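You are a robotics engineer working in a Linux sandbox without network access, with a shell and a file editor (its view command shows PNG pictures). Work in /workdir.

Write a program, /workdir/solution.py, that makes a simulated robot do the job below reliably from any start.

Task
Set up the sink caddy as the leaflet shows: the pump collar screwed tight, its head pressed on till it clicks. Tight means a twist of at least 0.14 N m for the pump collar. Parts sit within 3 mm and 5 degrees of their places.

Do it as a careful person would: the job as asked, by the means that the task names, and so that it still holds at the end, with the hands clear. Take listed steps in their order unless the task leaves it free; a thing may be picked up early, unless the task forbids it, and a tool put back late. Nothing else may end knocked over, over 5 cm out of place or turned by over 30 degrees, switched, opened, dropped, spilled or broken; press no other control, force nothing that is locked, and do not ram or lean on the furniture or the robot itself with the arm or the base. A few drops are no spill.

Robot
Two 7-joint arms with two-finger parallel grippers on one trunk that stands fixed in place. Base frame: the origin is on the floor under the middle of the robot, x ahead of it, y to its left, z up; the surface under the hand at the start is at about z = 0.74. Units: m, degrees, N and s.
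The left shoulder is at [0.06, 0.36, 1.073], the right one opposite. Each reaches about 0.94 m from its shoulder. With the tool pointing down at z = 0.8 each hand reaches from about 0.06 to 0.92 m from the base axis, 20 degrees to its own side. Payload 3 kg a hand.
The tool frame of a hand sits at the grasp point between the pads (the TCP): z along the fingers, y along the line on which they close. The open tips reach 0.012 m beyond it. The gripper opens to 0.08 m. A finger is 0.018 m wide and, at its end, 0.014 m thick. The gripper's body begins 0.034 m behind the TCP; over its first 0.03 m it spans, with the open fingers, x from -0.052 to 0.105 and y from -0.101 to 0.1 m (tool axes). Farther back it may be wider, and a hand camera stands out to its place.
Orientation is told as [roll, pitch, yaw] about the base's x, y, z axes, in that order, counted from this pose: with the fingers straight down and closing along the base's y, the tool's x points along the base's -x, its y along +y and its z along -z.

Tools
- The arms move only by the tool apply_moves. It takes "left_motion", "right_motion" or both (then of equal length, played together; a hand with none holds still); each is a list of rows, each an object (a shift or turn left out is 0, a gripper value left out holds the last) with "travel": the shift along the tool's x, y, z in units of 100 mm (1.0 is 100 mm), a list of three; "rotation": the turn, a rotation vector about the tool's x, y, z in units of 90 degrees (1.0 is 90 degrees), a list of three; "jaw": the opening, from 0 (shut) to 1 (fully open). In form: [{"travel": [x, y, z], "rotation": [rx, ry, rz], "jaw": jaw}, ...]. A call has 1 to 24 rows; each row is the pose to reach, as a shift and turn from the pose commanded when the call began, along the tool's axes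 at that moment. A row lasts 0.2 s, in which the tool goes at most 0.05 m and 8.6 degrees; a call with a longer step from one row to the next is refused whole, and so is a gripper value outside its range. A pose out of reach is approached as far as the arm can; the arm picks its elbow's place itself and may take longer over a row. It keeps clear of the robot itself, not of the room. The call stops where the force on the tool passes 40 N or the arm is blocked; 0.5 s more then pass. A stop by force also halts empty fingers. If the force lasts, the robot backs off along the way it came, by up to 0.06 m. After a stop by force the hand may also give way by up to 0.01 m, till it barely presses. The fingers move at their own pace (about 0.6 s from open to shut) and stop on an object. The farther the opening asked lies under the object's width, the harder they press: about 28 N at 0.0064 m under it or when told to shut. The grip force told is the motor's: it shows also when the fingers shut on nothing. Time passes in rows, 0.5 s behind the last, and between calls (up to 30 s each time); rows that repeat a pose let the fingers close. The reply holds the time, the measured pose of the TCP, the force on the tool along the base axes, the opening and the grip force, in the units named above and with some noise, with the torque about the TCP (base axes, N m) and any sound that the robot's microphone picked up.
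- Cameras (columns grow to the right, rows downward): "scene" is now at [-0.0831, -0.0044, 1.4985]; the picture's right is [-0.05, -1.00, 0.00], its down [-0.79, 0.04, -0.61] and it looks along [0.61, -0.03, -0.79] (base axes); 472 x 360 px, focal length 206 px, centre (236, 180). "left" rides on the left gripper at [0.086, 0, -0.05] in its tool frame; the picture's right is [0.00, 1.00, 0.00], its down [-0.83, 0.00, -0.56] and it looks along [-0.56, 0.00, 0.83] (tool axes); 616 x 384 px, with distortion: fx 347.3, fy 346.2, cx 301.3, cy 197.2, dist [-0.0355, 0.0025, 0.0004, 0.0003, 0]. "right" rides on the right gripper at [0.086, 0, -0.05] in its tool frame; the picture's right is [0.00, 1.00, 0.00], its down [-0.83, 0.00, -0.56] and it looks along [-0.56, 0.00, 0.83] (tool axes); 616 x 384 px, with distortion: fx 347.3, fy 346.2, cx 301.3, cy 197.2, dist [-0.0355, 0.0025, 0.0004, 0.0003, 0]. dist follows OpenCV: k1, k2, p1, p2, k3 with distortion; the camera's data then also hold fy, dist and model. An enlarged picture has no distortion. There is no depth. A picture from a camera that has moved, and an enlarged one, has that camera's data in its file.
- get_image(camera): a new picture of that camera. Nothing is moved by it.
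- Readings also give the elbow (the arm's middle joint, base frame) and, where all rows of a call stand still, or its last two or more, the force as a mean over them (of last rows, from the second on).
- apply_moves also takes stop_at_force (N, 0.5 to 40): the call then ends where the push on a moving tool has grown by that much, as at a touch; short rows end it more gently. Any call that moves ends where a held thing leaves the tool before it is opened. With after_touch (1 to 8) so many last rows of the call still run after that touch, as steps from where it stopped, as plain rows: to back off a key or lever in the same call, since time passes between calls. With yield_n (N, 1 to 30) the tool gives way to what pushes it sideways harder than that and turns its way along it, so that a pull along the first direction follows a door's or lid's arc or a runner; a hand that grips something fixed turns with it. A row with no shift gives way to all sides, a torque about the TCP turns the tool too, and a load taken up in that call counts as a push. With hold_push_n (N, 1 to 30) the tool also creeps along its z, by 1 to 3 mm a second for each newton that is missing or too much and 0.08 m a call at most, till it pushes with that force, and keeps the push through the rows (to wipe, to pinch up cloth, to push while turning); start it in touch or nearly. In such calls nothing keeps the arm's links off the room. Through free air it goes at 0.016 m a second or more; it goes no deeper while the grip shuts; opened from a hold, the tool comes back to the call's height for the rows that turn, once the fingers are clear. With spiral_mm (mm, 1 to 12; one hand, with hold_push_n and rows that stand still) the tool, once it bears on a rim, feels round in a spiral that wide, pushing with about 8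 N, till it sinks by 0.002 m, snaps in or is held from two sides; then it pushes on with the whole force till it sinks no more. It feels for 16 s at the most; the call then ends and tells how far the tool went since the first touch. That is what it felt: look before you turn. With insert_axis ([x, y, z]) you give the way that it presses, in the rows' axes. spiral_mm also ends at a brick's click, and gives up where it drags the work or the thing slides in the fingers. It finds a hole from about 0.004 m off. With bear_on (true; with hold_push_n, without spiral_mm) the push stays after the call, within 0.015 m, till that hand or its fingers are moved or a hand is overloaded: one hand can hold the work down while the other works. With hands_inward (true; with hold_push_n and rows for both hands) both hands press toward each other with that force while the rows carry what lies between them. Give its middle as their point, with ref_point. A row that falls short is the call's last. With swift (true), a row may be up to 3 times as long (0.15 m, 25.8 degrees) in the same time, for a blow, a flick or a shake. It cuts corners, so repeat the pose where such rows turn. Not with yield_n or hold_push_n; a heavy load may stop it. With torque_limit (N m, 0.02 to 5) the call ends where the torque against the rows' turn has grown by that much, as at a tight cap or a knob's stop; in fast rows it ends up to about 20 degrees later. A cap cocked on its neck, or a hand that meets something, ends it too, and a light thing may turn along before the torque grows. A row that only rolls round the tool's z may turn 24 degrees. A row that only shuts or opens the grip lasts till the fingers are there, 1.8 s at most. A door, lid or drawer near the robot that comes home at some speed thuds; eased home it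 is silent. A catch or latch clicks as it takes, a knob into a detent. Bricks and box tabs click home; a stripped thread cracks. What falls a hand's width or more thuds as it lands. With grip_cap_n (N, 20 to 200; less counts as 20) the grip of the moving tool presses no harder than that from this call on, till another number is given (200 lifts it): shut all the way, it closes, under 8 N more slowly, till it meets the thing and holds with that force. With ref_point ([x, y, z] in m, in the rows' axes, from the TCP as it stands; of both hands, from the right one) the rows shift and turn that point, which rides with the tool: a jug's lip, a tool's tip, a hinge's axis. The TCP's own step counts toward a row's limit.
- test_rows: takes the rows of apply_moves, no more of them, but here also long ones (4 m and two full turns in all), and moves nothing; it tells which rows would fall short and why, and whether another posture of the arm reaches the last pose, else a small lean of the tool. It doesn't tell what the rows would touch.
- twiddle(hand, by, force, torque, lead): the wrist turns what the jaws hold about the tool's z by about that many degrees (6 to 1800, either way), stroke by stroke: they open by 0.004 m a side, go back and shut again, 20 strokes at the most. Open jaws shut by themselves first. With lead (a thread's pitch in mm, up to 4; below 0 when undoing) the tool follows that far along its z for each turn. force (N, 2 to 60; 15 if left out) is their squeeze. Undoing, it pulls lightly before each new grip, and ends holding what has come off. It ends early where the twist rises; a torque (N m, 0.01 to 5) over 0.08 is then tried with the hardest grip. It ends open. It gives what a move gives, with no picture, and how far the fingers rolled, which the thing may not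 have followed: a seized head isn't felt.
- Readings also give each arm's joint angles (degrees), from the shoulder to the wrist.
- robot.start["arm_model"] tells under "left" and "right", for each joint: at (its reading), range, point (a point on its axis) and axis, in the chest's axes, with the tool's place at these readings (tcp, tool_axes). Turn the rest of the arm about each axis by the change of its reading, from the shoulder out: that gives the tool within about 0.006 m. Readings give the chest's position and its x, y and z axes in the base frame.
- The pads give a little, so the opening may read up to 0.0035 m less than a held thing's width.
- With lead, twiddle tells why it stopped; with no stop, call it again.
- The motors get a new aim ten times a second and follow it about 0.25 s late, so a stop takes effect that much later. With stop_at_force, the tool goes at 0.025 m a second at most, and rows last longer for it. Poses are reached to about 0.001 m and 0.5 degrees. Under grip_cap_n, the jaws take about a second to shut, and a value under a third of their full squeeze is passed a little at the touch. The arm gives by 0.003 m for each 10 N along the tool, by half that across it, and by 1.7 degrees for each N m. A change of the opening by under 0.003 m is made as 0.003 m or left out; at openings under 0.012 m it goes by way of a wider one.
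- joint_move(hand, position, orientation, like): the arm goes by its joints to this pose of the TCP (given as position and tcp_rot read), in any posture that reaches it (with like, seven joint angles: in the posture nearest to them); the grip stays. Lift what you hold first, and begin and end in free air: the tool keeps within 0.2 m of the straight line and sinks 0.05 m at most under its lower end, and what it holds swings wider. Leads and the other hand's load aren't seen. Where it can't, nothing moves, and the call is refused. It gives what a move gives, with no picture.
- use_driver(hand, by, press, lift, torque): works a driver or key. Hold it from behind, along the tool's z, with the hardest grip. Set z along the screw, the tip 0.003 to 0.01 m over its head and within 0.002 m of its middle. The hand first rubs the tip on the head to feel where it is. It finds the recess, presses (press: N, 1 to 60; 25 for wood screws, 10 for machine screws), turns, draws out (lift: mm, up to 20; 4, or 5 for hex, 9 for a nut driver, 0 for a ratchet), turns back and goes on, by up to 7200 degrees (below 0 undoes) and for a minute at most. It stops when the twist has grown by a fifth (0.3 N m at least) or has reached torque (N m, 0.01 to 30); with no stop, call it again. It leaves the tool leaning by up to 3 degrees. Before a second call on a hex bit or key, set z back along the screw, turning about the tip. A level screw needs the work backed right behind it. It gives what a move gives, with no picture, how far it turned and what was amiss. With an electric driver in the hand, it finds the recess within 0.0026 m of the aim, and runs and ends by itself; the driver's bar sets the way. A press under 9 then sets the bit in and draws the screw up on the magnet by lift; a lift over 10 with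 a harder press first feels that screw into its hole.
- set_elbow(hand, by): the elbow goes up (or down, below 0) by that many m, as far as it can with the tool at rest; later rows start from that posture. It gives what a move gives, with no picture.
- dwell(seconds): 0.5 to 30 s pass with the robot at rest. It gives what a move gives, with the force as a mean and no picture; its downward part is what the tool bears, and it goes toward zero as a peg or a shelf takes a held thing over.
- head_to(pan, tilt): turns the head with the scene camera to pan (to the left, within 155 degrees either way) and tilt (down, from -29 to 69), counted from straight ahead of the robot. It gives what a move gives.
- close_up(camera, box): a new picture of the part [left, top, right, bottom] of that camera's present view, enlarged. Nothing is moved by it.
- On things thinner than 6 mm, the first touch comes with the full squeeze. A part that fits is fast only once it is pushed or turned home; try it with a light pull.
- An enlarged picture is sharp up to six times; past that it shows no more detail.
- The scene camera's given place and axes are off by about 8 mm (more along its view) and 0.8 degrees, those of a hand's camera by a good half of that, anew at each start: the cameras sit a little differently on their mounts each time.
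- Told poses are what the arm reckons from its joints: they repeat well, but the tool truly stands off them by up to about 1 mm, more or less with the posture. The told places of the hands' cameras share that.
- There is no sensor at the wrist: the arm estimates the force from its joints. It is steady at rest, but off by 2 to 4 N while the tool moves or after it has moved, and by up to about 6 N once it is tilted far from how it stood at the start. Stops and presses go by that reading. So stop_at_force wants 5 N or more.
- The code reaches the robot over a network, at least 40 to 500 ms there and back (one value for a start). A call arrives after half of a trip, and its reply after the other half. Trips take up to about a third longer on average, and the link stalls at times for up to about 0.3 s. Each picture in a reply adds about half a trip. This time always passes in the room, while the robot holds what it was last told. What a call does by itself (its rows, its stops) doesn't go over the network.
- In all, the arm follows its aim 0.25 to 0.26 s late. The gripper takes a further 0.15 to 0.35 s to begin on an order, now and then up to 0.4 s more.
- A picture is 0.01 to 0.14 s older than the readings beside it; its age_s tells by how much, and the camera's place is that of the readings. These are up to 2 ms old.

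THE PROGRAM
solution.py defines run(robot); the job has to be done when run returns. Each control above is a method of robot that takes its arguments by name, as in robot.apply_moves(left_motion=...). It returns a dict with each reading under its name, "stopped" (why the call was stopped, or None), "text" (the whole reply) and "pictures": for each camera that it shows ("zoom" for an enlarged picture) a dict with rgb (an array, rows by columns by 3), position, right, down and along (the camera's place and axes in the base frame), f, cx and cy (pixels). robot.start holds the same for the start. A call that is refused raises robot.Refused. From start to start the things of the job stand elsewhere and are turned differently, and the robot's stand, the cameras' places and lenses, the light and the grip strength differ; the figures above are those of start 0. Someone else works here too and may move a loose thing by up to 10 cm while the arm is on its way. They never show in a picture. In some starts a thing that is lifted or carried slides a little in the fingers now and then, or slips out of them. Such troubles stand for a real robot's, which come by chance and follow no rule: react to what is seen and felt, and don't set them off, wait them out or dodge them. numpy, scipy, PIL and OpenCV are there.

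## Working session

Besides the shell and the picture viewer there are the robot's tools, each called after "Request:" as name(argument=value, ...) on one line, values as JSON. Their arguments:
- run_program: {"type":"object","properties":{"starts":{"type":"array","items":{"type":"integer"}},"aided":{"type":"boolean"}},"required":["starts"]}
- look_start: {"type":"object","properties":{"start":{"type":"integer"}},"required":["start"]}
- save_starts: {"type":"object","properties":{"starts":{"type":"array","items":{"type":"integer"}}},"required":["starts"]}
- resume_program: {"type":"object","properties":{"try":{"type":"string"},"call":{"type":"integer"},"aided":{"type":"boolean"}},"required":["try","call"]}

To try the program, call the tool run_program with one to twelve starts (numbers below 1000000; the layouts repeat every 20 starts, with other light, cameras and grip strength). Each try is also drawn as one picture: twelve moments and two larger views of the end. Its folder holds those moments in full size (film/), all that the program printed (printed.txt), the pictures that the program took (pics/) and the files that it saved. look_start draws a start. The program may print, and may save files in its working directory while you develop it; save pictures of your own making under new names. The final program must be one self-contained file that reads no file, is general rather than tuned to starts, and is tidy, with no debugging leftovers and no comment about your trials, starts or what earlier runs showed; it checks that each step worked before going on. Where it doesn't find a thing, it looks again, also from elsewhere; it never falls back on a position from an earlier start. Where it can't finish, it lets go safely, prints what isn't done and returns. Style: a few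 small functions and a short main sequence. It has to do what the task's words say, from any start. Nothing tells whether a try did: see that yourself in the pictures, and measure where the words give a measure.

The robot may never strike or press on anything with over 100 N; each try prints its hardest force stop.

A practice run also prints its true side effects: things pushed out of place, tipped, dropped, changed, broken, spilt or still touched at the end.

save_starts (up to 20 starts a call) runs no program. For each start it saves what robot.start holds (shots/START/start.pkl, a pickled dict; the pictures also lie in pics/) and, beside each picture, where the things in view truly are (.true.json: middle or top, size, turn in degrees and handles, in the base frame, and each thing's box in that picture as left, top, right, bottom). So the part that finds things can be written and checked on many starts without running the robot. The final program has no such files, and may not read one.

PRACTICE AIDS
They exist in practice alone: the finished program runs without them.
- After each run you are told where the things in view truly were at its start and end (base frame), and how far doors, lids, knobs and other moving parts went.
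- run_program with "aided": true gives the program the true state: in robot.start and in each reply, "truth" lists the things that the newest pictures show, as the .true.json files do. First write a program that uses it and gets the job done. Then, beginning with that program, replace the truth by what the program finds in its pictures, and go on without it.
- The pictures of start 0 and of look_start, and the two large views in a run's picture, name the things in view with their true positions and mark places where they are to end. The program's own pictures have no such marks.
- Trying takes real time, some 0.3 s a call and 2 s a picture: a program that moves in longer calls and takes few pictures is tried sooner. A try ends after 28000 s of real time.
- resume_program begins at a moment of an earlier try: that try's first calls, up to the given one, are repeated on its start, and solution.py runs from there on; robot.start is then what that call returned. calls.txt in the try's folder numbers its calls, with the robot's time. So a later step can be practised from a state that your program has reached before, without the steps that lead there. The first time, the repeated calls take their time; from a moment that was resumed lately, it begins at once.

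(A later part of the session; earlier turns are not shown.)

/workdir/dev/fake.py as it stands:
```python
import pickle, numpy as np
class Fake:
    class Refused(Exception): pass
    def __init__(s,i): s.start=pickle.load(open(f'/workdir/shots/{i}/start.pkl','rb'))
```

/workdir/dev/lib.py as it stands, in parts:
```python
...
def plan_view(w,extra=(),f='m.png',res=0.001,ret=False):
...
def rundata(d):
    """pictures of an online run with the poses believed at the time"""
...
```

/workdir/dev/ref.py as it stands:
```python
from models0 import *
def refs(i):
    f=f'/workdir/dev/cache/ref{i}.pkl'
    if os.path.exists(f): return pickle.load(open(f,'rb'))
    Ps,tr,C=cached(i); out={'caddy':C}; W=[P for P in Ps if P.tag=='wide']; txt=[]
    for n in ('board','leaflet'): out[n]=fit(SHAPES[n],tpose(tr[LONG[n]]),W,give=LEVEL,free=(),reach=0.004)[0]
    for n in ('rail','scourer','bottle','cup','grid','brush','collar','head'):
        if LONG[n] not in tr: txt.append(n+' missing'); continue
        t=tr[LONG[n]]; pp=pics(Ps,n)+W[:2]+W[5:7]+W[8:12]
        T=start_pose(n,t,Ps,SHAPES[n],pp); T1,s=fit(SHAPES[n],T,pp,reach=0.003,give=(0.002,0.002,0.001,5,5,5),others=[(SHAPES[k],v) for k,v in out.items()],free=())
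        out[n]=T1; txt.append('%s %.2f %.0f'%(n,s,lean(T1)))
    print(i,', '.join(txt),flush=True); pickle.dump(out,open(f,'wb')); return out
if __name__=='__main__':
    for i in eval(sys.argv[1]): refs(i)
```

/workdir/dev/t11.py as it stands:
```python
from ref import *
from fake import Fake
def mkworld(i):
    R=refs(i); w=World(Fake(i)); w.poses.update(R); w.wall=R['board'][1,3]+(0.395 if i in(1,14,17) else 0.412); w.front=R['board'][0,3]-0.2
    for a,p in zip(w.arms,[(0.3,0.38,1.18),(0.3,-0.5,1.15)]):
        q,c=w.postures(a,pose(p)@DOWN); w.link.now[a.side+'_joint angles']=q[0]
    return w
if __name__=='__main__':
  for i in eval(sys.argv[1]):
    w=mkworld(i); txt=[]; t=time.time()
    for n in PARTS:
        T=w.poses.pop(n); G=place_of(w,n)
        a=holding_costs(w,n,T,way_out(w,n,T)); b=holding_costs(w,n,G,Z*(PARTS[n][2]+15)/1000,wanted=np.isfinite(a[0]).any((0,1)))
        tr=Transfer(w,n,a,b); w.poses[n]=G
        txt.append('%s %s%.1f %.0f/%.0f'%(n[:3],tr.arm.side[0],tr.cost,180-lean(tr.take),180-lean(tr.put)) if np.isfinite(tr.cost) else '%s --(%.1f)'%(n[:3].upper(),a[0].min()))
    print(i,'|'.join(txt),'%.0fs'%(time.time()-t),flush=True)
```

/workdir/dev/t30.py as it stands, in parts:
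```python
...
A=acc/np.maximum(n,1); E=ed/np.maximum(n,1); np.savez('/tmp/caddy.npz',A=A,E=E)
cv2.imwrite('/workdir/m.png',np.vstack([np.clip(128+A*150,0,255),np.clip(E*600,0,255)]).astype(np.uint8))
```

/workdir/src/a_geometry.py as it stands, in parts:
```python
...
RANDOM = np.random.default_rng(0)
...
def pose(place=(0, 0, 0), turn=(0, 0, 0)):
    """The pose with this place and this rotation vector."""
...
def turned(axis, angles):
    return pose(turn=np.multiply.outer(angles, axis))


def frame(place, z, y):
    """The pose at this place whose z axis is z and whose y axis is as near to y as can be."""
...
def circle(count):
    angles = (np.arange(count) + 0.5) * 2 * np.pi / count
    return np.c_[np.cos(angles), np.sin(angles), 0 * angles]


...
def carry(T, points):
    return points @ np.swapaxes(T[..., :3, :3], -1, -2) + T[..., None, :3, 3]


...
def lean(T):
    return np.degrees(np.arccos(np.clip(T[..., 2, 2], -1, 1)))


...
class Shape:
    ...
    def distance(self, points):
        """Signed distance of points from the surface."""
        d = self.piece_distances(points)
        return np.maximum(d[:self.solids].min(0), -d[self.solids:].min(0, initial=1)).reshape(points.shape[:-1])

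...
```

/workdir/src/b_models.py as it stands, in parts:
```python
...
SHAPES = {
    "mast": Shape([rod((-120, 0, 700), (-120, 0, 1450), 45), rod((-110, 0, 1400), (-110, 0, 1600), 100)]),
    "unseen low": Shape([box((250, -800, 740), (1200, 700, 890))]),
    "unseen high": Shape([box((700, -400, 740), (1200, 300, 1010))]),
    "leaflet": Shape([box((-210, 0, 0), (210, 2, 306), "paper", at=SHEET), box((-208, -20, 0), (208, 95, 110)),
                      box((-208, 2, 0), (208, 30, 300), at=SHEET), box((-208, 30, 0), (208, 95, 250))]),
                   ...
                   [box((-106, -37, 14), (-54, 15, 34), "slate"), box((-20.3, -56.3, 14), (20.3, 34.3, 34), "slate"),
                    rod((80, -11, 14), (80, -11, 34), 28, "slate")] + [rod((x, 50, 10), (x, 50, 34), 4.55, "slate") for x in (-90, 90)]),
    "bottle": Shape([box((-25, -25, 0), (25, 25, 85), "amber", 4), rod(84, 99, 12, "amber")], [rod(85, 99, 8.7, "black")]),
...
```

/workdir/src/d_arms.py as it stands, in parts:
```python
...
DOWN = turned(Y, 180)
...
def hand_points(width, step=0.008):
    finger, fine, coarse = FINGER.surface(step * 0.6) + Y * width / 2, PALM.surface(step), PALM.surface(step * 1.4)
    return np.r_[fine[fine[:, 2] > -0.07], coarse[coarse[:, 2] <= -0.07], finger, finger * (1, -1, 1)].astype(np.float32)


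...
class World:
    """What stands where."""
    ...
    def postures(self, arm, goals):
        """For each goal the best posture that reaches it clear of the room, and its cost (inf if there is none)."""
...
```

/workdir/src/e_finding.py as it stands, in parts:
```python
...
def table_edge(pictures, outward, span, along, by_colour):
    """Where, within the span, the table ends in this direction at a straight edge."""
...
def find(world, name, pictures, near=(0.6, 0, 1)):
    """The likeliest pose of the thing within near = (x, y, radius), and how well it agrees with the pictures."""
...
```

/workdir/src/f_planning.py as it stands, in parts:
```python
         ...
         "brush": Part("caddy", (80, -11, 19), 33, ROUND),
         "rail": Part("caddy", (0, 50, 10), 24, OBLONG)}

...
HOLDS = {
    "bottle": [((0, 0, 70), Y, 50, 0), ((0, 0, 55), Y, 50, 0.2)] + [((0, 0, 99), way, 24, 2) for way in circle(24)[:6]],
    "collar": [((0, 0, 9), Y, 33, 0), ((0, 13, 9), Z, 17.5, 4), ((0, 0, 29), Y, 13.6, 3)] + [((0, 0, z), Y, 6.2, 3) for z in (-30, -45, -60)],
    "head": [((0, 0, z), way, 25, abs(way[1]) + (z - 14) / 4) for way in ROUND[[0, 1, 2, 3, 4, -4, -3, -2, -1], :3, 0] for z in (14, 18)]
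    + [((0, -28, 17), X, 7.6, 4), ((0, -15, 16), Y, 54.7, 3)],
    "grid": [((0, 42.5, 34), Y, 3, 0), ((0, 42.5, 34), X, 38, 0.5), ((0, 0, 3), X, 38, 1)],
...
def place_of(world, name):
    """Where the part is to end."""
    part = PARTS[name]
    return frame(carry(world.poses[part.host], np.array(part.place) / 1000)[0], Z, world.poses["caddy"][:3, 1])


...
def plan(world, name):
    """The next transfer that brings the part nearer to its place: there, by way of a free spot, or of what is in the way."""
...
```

```bash
cd /workdir && for d in runs/014_start*; do echo $d; grep -E "FEET|short|harder|TROUBLE|END|Error|survey" $d/log.txt | cut -c1-130; done
```

```text
runs/014_start20
 116.5 #56 survey [[7.77, -3.37, -4.12, 0.56, 0.03, -0.18], [-0.93, -0.9, -6.37, -0.18, -0.14, 0.03]] 0.565 0.331
 197.8 #90 FEET [[-89.4, 50.1, 37.7], [90.6, 50.9, 38.0]]
 203.1 #93 short 0.0039 [[-90.4, 50.1, 13.7], [89.6, 51.0, 14.0]]
 206.6 #96 harder 0.0038
 209.4 #98 FEET [[-90.3, 49.4, 37.9], [89.7, 48.9, 37.8]]
 214.7 #101 short 0.0039 [[-89.7, 50.4, 13.7], [90.3, 50.0, 14.0]]
 217.5 #103 FEET [[-90.4, 50.4, 37.9], [89.6, 50.3, 38.2]]
 222.6 #106 short 0.0038 [[-89.5, 50.6, 13.5], [90.5, 50.5, 14.1]]
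 244.3 #122 FEET [[-89.8, 49.8, 38.2], [90.2, 50.1, 38.2]]
 249.6 #125 short 0.0039 [[-90.1, 50.1, 13.9], [89.9, 50.5, 13.9]]
 251.4 #126 harder 0.0041
 253.9 #128 FEET [[-90.5, 50.0, 38.3], [89.5, 50.0, 38.0]]
 259.1 #131 short 0.0041 [[-89.9, 50.3, 14.1], [90.1, 50.7, 14.1]]
 261.7 #133 FEET [[-90.6, 49.4, 37.8], [89.4, 49.7, 37.8]]
 266.8 #136 short 0.0042 [[-90.1, 49.5, 14.2], [89.9, 49.9, 14.2]]
 288.4 #152 FEET [[-90.2, 50.2, 37.5], [89.8, 50.1, 37.9]]
 293.8 #155 short 0.0036 [[-90.2, 50.3, 13.4], [89.8, 50.2, 13.8]]
 295.6 #156 harder 0.0036
 298.3 #158 FEET [[-90.5, 50.4, 36.9], [89.5, 50.3, 37.5]]
 303.8 #161 short 0.0039 [[-88.9, 50.6, 13.4], [91.1, 50.6, 14.4]]
 306.5 #163 FEET [[-90.1, 49.7, 37.5], [89.9, 49.6, 38.1]]
 311.8 #166 short 0.004 [[-89.7, 50.1, 13.7], [90.3, 50.0, 14.3]]
 334.1 #184 short 0.0035
 338.5 #188 END [] cpu 98 MB 584
runs/014_start22
 121.0 #57 survey [[3.76, -1.89, -1.76, -0.27, 0.4, 0.15], [5.6, 1.95, -8.47, -0.03, -0.01, 0.42]] 0.5641 0.381
 200.9 #91 FEET [[-90.8, 50.7, 38.1], [89.2, 50.0, 37.4]]
 206.6 #94 short 0.0036 [[-90.5, 50.5, 14.0], [89.5, 49.8, 13.3]]
 210.4 #97 harder 0.0036
 213.4 #99 FEET [[-89.7, 48.6, 38.4], [90.3, 49.2, 38.3]]
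 219.1 #102 short 0.0034 [[-90.2, 50.9, 13.6], [89.8, 51.2, 13.2]]
 222.1 #104 FEET [[-90.0, 50.0, 37.8], [90.0, 50.3, 37.4]]
 227.9 #107 short 0.0033 [[-90.0, 50.7, 13.5], [90.0, 51.0, 13.1]]
 251.7 #124 FEET [[-90.0, 49.4, 38.0], [90.0, 49.3, 37.8]]
 257.3 #127 short 0.0035 [[-89.7, 49.7, 13.6], [90.3, 49.7, 13.4]]
 259.2 #128 harder 0.0034
 262.2 #130 FEET [[-90.1, 49.6, 38.0], [89.9, 49.7, 38.1]]
 268.1 #133 short 0.0033 [[-89.9, 50.5, 13.4], [90.1, 50.4, 13.2]]
 271.1 #135 FEET [[-90.4, 49.8, 37.6], [89.6, 49.9, 37.7]]
 276.8 #138 short 0.0035 [[-90.2, 50.3, 13.6], [89.8, 50.4, 13.4]]
 298.0 #154 FEET [[-89.8, 49.8, 37.7], [90.2, 50.0, 38.6]]
 303.5 #157 short 0.0034 [[-89.8, 50.4, 13.1], [90.2, 50.6, 13.8]]
 305.4 #158 harder 0.0033
 308.4 #160 FEET [[-91.1, 49.6, 38.2], [88.9, 49.4, 37.3]]
 311.8 #162 short 0.0223 [[-89.3, 51.0, 31.9], [90.7, 50.9, 32.8]]
 337.9 #181 short 0.0035
 342.4 #185 END [] cpu 96 MB 631
runs/014_start28
 107.0 #56 survey [[2.89, 4.32, 1.62, -0.43, -0.11, -0.0], [2.67, -1.52, -1.49, -0.31, -0.36, 0.39]] 0.565 0.281
 190.2 #91 FEET [[-90.0, 50.1, 37.7], [90.0, 50.6, 37.5]]
 195.4 #94 short 0.0045 [[-90.1, 50.8, 14.6], [89.9, 51.3, 14.4]]
 199.5 #97 harder 0.0046
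 202.1 #99 FEET [[-90.4, 50.1, 38.4], [89.6, 50.5, 37.9]]
 207.3 #102 short 0.0046 [[-90.3, 50.9, 14.7], [89.7, 51.4, 14.5]]
 209.9 #104 FEET [[-89.8, 49.0, 37.9], [90.2, 49.5, 37.4]]
 215.1 #107 short 0.0048 [[-90.1, 49.8, 15.1], [89.9, 50.2, 14.6]]
 232.3 #122 FEET [[-89.5, 51.0, 38.1], [90.5, 51.1, 38.4]]
 237.6 #125 short 0.0042 [[-90.2, 50.7, 14.1], [89.8, 50.8, 14.4]]
 239.7 #126 harder 0.0043
 242.3 #128 FEET [[-89.9, 50.1, 37.7], [90.1, 50.3, 37.6]]
 244.4 #129 short 0.0229 [[-90.4, 50.4, 33.0], [89.6, 50.5, 32.9]]
 261.8 #144 FEET [[-89.8, 49.9, 38.0], [90.2, 49.3, 37.2]]
 266.9 #147 short 0.0044 [[-90.3, 50.7, 14.2], [89.7, 50.1, 14.6]]
 269.2 #148 harder 0.0044
 271.8 #150 FEET [[-89.7, 50.4, 38.4], [90.3, 50.7, 38.5]]
 273.8 #151 short 0.0238 [[-89.9, 50.4, 33.8], [90.1, 50.7, 33.9]]
 298.9 #170 short 0.0044
 303.4 #174 END [] cpu 94 MB 583
runs/014_start32
 111.0 #57 survey [[1.7, 1.21, 1.51, 0.14, 0.07, 0.2], [-2.9, -1.52, 3.6, 0.12, -0.22, 0.55]] 0.563 0.379
 186.1 #91 FEET [[-90.1, 50.5, 37.5], [89.9, 50.3, 37.5]]
 191.5 #94 short 0.0038 [[-89.3, 50.9, 13.6], [90.7, 50.9, 14.0]]
 194.8 #97 harder 0.0037
 197.5 #99 FEET [[-89.8, 49.9, 38.3], [90.2, 49.6, 38.3]]
 202.7 #102 short 0.0039 [[-89.5, 49.8, 14.1], [90.5, 49.5, 13.8]]
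 205.4 #104 FEET [[-90.1, 49.5, 37.4], [89.9, 49.2, 37.1]]
 210.6 #107 short 0.0039 [[-89.5, 49.9, 14.1], [90.5, 49.6, 13.8]]
 227.0 #122 FEET [[-90.4, 50.0, 38.2], [89.6, 49.9, 37.9]]
 232.2 #125 short 0.0041 [[-89.9, 50.5, 14.2], [90.1, 50.0, 13.9]]
 234.1 #126 harder 0.0041
 236.6 #128 FEET [[-91.1, 50.0, 37.9], [88.9, 49.9, 37.4]]
 241.9 #131 short 0.0042 [[-89.7, 49.6, 14.3], [90.3, 49.4, 14.0]]
 244.5 #133 FEET [[-90.1, 49.1, 37.9], [89.9, 49.0, 37.6]]
 249.5 #136 short 0.0039 [[-89.8, 50.6, 14.1], [90.2, 50.2, 13.6]]
 268.4 #152 FEET [[-90.0, 50.2, 37.7], [90.0, 50.3, 38.8]]
 273.6 #155 short 0.0042 [[-89.6, 50.7, 14.1], [90.4, 50.9, 14.2]]
 275.5 #156 harder 0.004
 278.3 #158 FEET [[-91.0, 49.0, 37.6], [89.0, 49.1, 36.5]]
 283.5 #161 short 0.0039 [[-89.5, 51.0, 13.6], [90.5, 51.2, 14.1]]
 286.2 #163 FEET [[-89.8, 50.1, 37.7], [90.2, 50.3, 38.2]]
 291.4 #166 short 0.004 [[-89.4, 50.9, 13.7], [90.6, 51.1, 14.2]]
 315.2 #185 short 0.0041
 319.5 #189 END [] cpu 92 MB 606
```

```bash
cd /workdir && export OPENBLAS_NUM_THREADS=1 && sed -i 's/"rail": Part("caddy", (0, 50, 10), 24, OBLONG)/"rail": Part("caddy", (0, 50, 14), 20, OBLONG)/' src/f_planning.py && sed -i 's/rod((x, 50, 10), (x, 50, 34)/rod((x, 50, 14), (x, 50, 34)/' src/b_models.py && cat >> dev/lib.py <<'E'
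class Start:
    class Refused(Exception): pass
    def __init__(s,D):
        s.start=dict(pickle.load(open('/workdir/shots/0/start.pkl','rb')))
        s.start['arm_model']=D['start']['arm_model'] if 'start' in D else s.start['arm_model']
def runworld(d):
    Ps,D,M=rundata(d); w=World(Start(D)); w.wall,w.front=D['wall'],D['front']
    for a in w.arms: a.mount=M[a.side]
    for a,p in zip(w.arms,[(0.3,0.38,1.18),(0.3,-0.5,1.15)]): w.link.now[a.side+'_joint angles']=w.postures(a,pose(p)@DOWN)[0][0]
    return w,Ps,D
E
cat > dev/t31.py <<'E'
import tracemalloc,resource
from lib import *
tracemalloc.start()
def pk(t): c,p=tracemalloc.get_traced_memory(); print(t,c>>20,p>>20,resource.getrusage(0).ru_maxrss>>10,'%.0fs'%time.process_time()); tracemalloc.reset_peak()
w,Ps,D=runworld('014_start20'); pk('load'); ahead=Ps[2:3]; S=Ps[:2]+Ps[3:15]; del Ps
w.poses['caddy']=find(w,'caddy',S[:2])[0]; pk('caddy')
table_edge(S[:8],-X,(0.15,0.55),(-0.5,0.5),True); pk('edge')
w.poses['board']=find(w,'board',S)[0]; pk('board')
w.poses['leaflet']=find(w,'leaflet',S[:2]+3*ahead,(0.85,0,.35))[0]; pk('leaflet')
for n in ("scourer", "bottle", "cup", "grid", "brush", "collar", "head"): w.poses[n]=find(w,n,S)[0]; pk(n)
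del S
for n in('bottle','collar','head','cup'): plan(w,n); pk('plan '+n)
E
cd dev && python3 t31.py
```

```text
load 55 55 143 1s
caddy 24 184 304 3s
edge 33 96 304 4s
board 47 199 364 10s
leaflet 49 241 414 12s
scourer 95 353 510 16s
bottle 131 413 587 21s
cup 117 345 587 25s
grid 114 410 610 31s
brush 105 318 610 35s
collar 148 184 610 41s
head 149 263 610 45s
plan bottle 21 149 610 47s
plan collar 21 890 1122 56sTraceback (most recent call last):
  File "/workdir/dev/t31.py", line 12, in <module>
    for n in('bottle','collar','head','cup'): plan(w,n); pk('plan '+n)
                                              ~~~~^^^^^
  File "/workdir/src/f_planning.py", line 146, in plan
    raise Trouble(f"no way to take the {name}")
lib.Trouble: no way to take the head
```

```bash
cd /workdir && export OPENBLAS_NUM_THREADS=1 && cat dev/t14.py; cat > dev/t32.py <<'E'
from t11 import *
ims=[]
for i,n in ((5,'head'),(7,'collar'),(19,'brush'),(1,'collar')):
    w=mkworld(i); im=plan_view(w,ret=True); cv2.putText(im,str(i),(20,40),0,1.2,(0,0,0),2); c=carry(w.poses[n],SHAPES[n].middle)[0]; cv2.circle(im,(int((0.65-c[1])*1000),int((1-c[0])*1000)),70,(0,0,255),1); ims.append(im[60:700,:1050])
cv2.imwrite('/workdir/m.png',cv2.resize(np.vstack([np.hstack(ims[:2]),np.hstack(ims[2:])]),None,fx=0.75,fy=0.75,interpolation=cv2.INTER_AREA))
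E
cd dev && python3 t32.py
```

```text
from t11 import *
for i in eval(sys.argv[1]):
    w=mkworld(i); txt=[]; t=time.time()
    for n in PARTS:
        for k in range(3):
            try: p=plan(w,n)
            except Trouble as e: txt.append(n.upper()+' FAIL'); break
            txt.append('%s %s%.1f %.0f/%.0f'%(n[:3],p.arm.side[0],p.cost,180-lean(p.take),180-lean(p.put))+('' if p.final else ' via %.2f,%.2f'%tuple(p.goal[:2,3]))); w.poses[n]=p.goal
            if p.final: break
        w.poses[n]=place_of(w,n)
    print(i,'|'.join(txt),'%.0fs'%(time.time()-t),flush=True)
```

View /workdir/m.png

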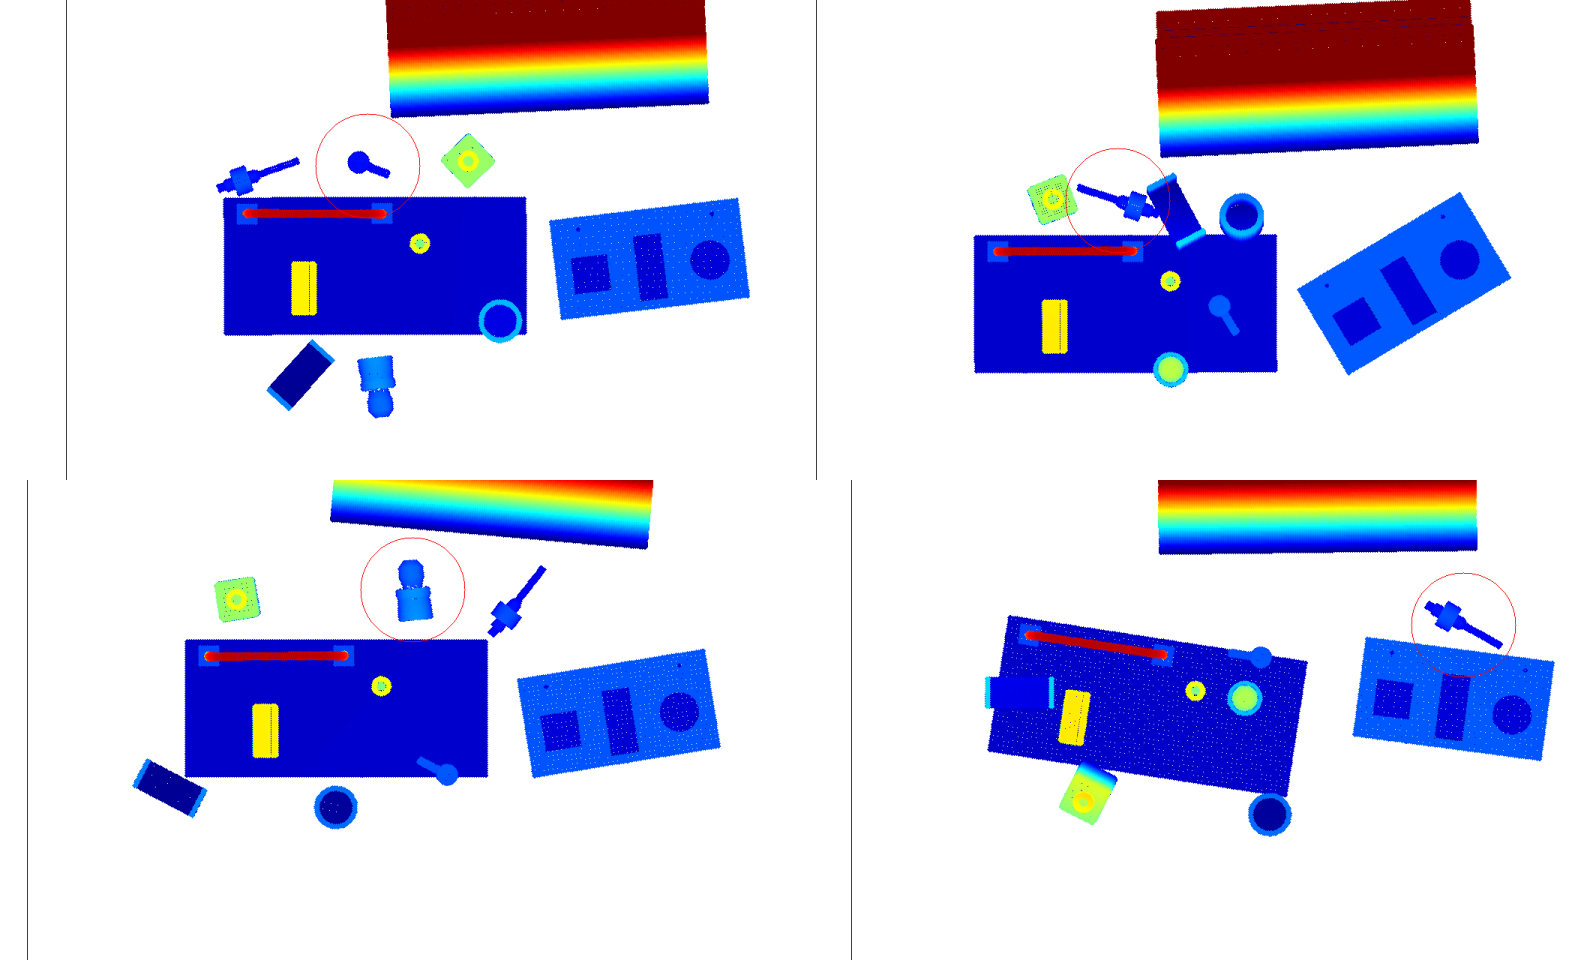

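```bash
cd /workdir && export OPENBLAS_NUM_THREADS=1 && cat > dev/t33.py <<'E'
from t11 import *
for i,n in ((5,'head'),(7,'collar')):
  w=mkworld(i); T=w.poses.pop(n); w.poses['bottle']=place_of(w,'bottle')
  for mis in (0,8,20):
    out=[]
    for middle,closing,width,rel in HOLDS[n]:
        N=1500; base=frame(np.array(middle)/1000,-Y if closing is Z else -Z,closing)
        sym=turned(Z,RANDOM.uniform(0,360,N)) if n=='collar' else np.eye(4)
        G=sym@base@turned(Y,RANDOM.uniform(0,360,N))@turned(Z,RANDOM.choice([0,180],N))@pose(turn=RANDOM.uniform(-1,1,(N,3))*(mis,0,mis))@pose(-np.outer(RANDOM.uniform(0,0.008,N),Z))
        G=G[lean(T@G)>100]; pts=hand_points(width/1000+0.013)
        G=G[SHAPES[n].distance(carry(G,pts)).min(1)>0.001] if len(G) else G
        if not len(G): continue
        tl=T@G; r=np.full(len(tl),0.012)
        for b,up in ((0,0),(0.03,0),(0.07,0),(0,0.035),(0,0.07)):
            k=r>-0.003
            if k.any(): r[k]=np.minimum(r[k],w.distance(carry(pose((up+0.001)*Z)@tl[k]@pose(-b*Z),pts),(),0.012).min(1))
        k=np.argsort(-r)[:10]; c=np.array([w.postures(a,tl[k])[1] for a in w.arms]).min(0)
        if r.max()>0.001: out.append('%s w%g r%.1f/%.1f n%d t%.0f'%(middle,width,1000*r.max(),1000*np.where(np.isfinite(c),r[k],0).max(),(r>0.0025).sum(),180-lean(tl[k[0]])))
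    print(i,mis,out)
E
cd dev && python3 t33.py
```

```text
5 0 ['(0, 0, 14) w25 r8.4/8.4 n43 t7', '(0, 0, 18) w25 r11.5/11.5 n64 t11', '(0, 0, 14) w25 r3.5/3.5 n1 t21', '(0, 0, 18) w25 r4.7/4.7 n12 t23', '(0, 0, 14) w25 r3.1/3.1 n5 t49', '(0, 0, 18) w25 r4.3/4.3 n5 t51', '(0, -15, 16) w54.7 r3.7/3.7 n5 t2']
5 8 ['(0, 0, 18) w25 r4.5/4.5 n1 t34', '(0, 0, 14) w25 r7.5/7.5 n32 t19', '(0, 0, 18) w25 r11.8/11.8 n54 t11', '(0, 0, 14) w25 r5.9/5.9 n8 t13', '(0, 0, 18) w25 r6.9/6.9 n15 t11', '(0, 0, 14) w25 r2.4/2.4 n0 t48', '(0, 0, 18) w25 r2.8/2.8 n2 t50', '(0, -15, 16) w54.7 r3.4/1.5 n2 t0']
5 20 ['(0, 0, 14) w25 r1.5/1.5 n0 t50', '(0, 0, 18) w25 r3.2/3.2 n1 t52', '(0, 0, 14) w25 r6.6/6.6 n4 t8', '(0, 0, 18) w25 r6.8/6.8 n8 t29', '(0, 0, 14) w25 r4.6/4.6 n2 t15', '(0, 0, 18) w25 r8.6/8.6 n14 t18', '(0, 0, 14) w25 r5.0/5.0 n7 t13', '(0, 0, 18) w25 r10.5/10.5 n12 t19', '(0, 0, 18) w25 r8.3/8.3 n4 t15', '(0, -15, 16) w54.7 r7.5/7.5 n9 t15']
7 0 ['(0, 0, -60) w6.2 r1.9/1.9 n0 t30']
7 8 ['(0, 0, -60) w6.2 r2.9/2.9 n2 t23']
7 20 ['(0, 0, -30) w6.2 r1.6/1.6 n0 t36', '(0, 0, -45) w6.2 r2.9/2.9 n1 t25', '(0, 0, -60) w6.2 r3.2/3.2 n1 t27']
```

```bash
cd /workdir && export OPENBLAS_NUM_THREADS=1 && cat > dev/t33.py <<'E'
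from t11 import *
for i,n,skip in ((5,'head',('collar',)),(7,'collar',()),(7,'collar',('grid',))):
  w=mkworld(i); T=w.poses.pop(n); w.poses['bottle']=place_of(w,'bottle')
  for s in skip: del w.poses[s]
  for mis in (10,):
    out=[]
    for middle,closing,width,rel in HOLDS[n]:
        N=3000; base=frame(np.array(middle)/1000,-Y if closing is Z else -Z,closing)
        sym=turned(Z,RANDOM.uniform(0,360,N)) if n=='collar' else np.eye(4)
        G=sym@base@turned(Y,RANDOM.uniform(0,360,N))@turned(Z,RANDOM.choice([0,180],N))@pose(turn=RANDOM.uniform(-1,1,(N,3))*(mis,0,mis))@pose(RANDOM.uniform((-0.006,0,-0.007),(0.006,0,0),(N,3)))
        G=G[lean(T@G)>110]; pts=hand_points(width/1000+0.013)
        G=G[SHAPES[n].distance(carry(G,hand_points(width/1000+0.003))).min(1)>0.0] if len(G) else G
        if not len(G): continue
        tl=T@G; r=np.full(len(tl),0.012)
        for b,up in ((0,0),(0.03,0),(0.07,0),(0,0.035),(0,0.07)):
            k=r>-0.003
            if k.any(): r[k]=np.minimum(r[k],w.distance(carry(pose((up+0.001)*Z)@tl[k]@pose(-b*Z),pts),(),0.012).min(1))
        k=np.argsort(-r)[:10]; c=np.array([w.postures(a,tl[k])[1] for a in w.arms]).min(0)
        if r.max()>0.001: out.append('%s %s w%g r%.1f/%.1f n%d t%.0f'%(middle,np.round(closing,2),width,1000*r.max(),1000*np.where(np.isfinite(c),r[k],0).max(),(r>0.0025).sum(),180-lean(tl[k[0]])))
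    print(i,skip,*out,sep='\n   ')
E
cd dev && python3 t33.py
```

```text
5
   ('collar',)
   (0, 0, 18) [0.71 0.71 0.  ] w25 r3.8/3.8 n2 t31
   (0, 0, 18) [0.5  0.87 0.  ] w25 r3.5/3.5 n3 t31
   (0, 0, 14) [ 0.5  -0.87  0.  ] w25 r7.2/7.2 n6 t7
   (0, 0, 18) [ 0.5  -0.87  0.  ] w25 r6.4/6.4 n8 t13
   (0, 0, 14) [ 0.71 -0.71  0.  ] w25 r7.8/7.8 n14 t8
   (0, 0, 18) [ 0.71 -0.71  0.  ] w25 r10.3/10.3 n33 t12
   (0, 0, 14) [ 0.87 -0.5   0.  ] w25 r5.2/5.2 n7 t14
   (0, 0, 18) [ 0.87 -0.5   0.  ] w25 r8.5/8.5 n17 t31
   (0, 0, 14) [ 0.97 -0.26  0.  ] w25 r2.6/2.6 n1 t46
   (0, 0, 18) [ 0.97 -0.26  0.  ] w25 r3.6/3.6 n2 t56
   (0, -15, 16) [0. 1. 0.] w54.7 r4.7/3.8 n8 t2
7
   ()
   (0, 0, -45) [0. 1. 0.] w6.2 r1.9/1.9 n0 t21
   (0, 0, -60) [0. 1. 0.] w6.2 r3.6/3.6 n1 t51
7
   ('grid',)
   (0, 0, -45) [0. 1. 0.] w6.2 r2.4/2.4 n0 t38
   (0, 0, -60) [0. 1. 0.] w6.2 r2.2/2.2 n0 t22
```

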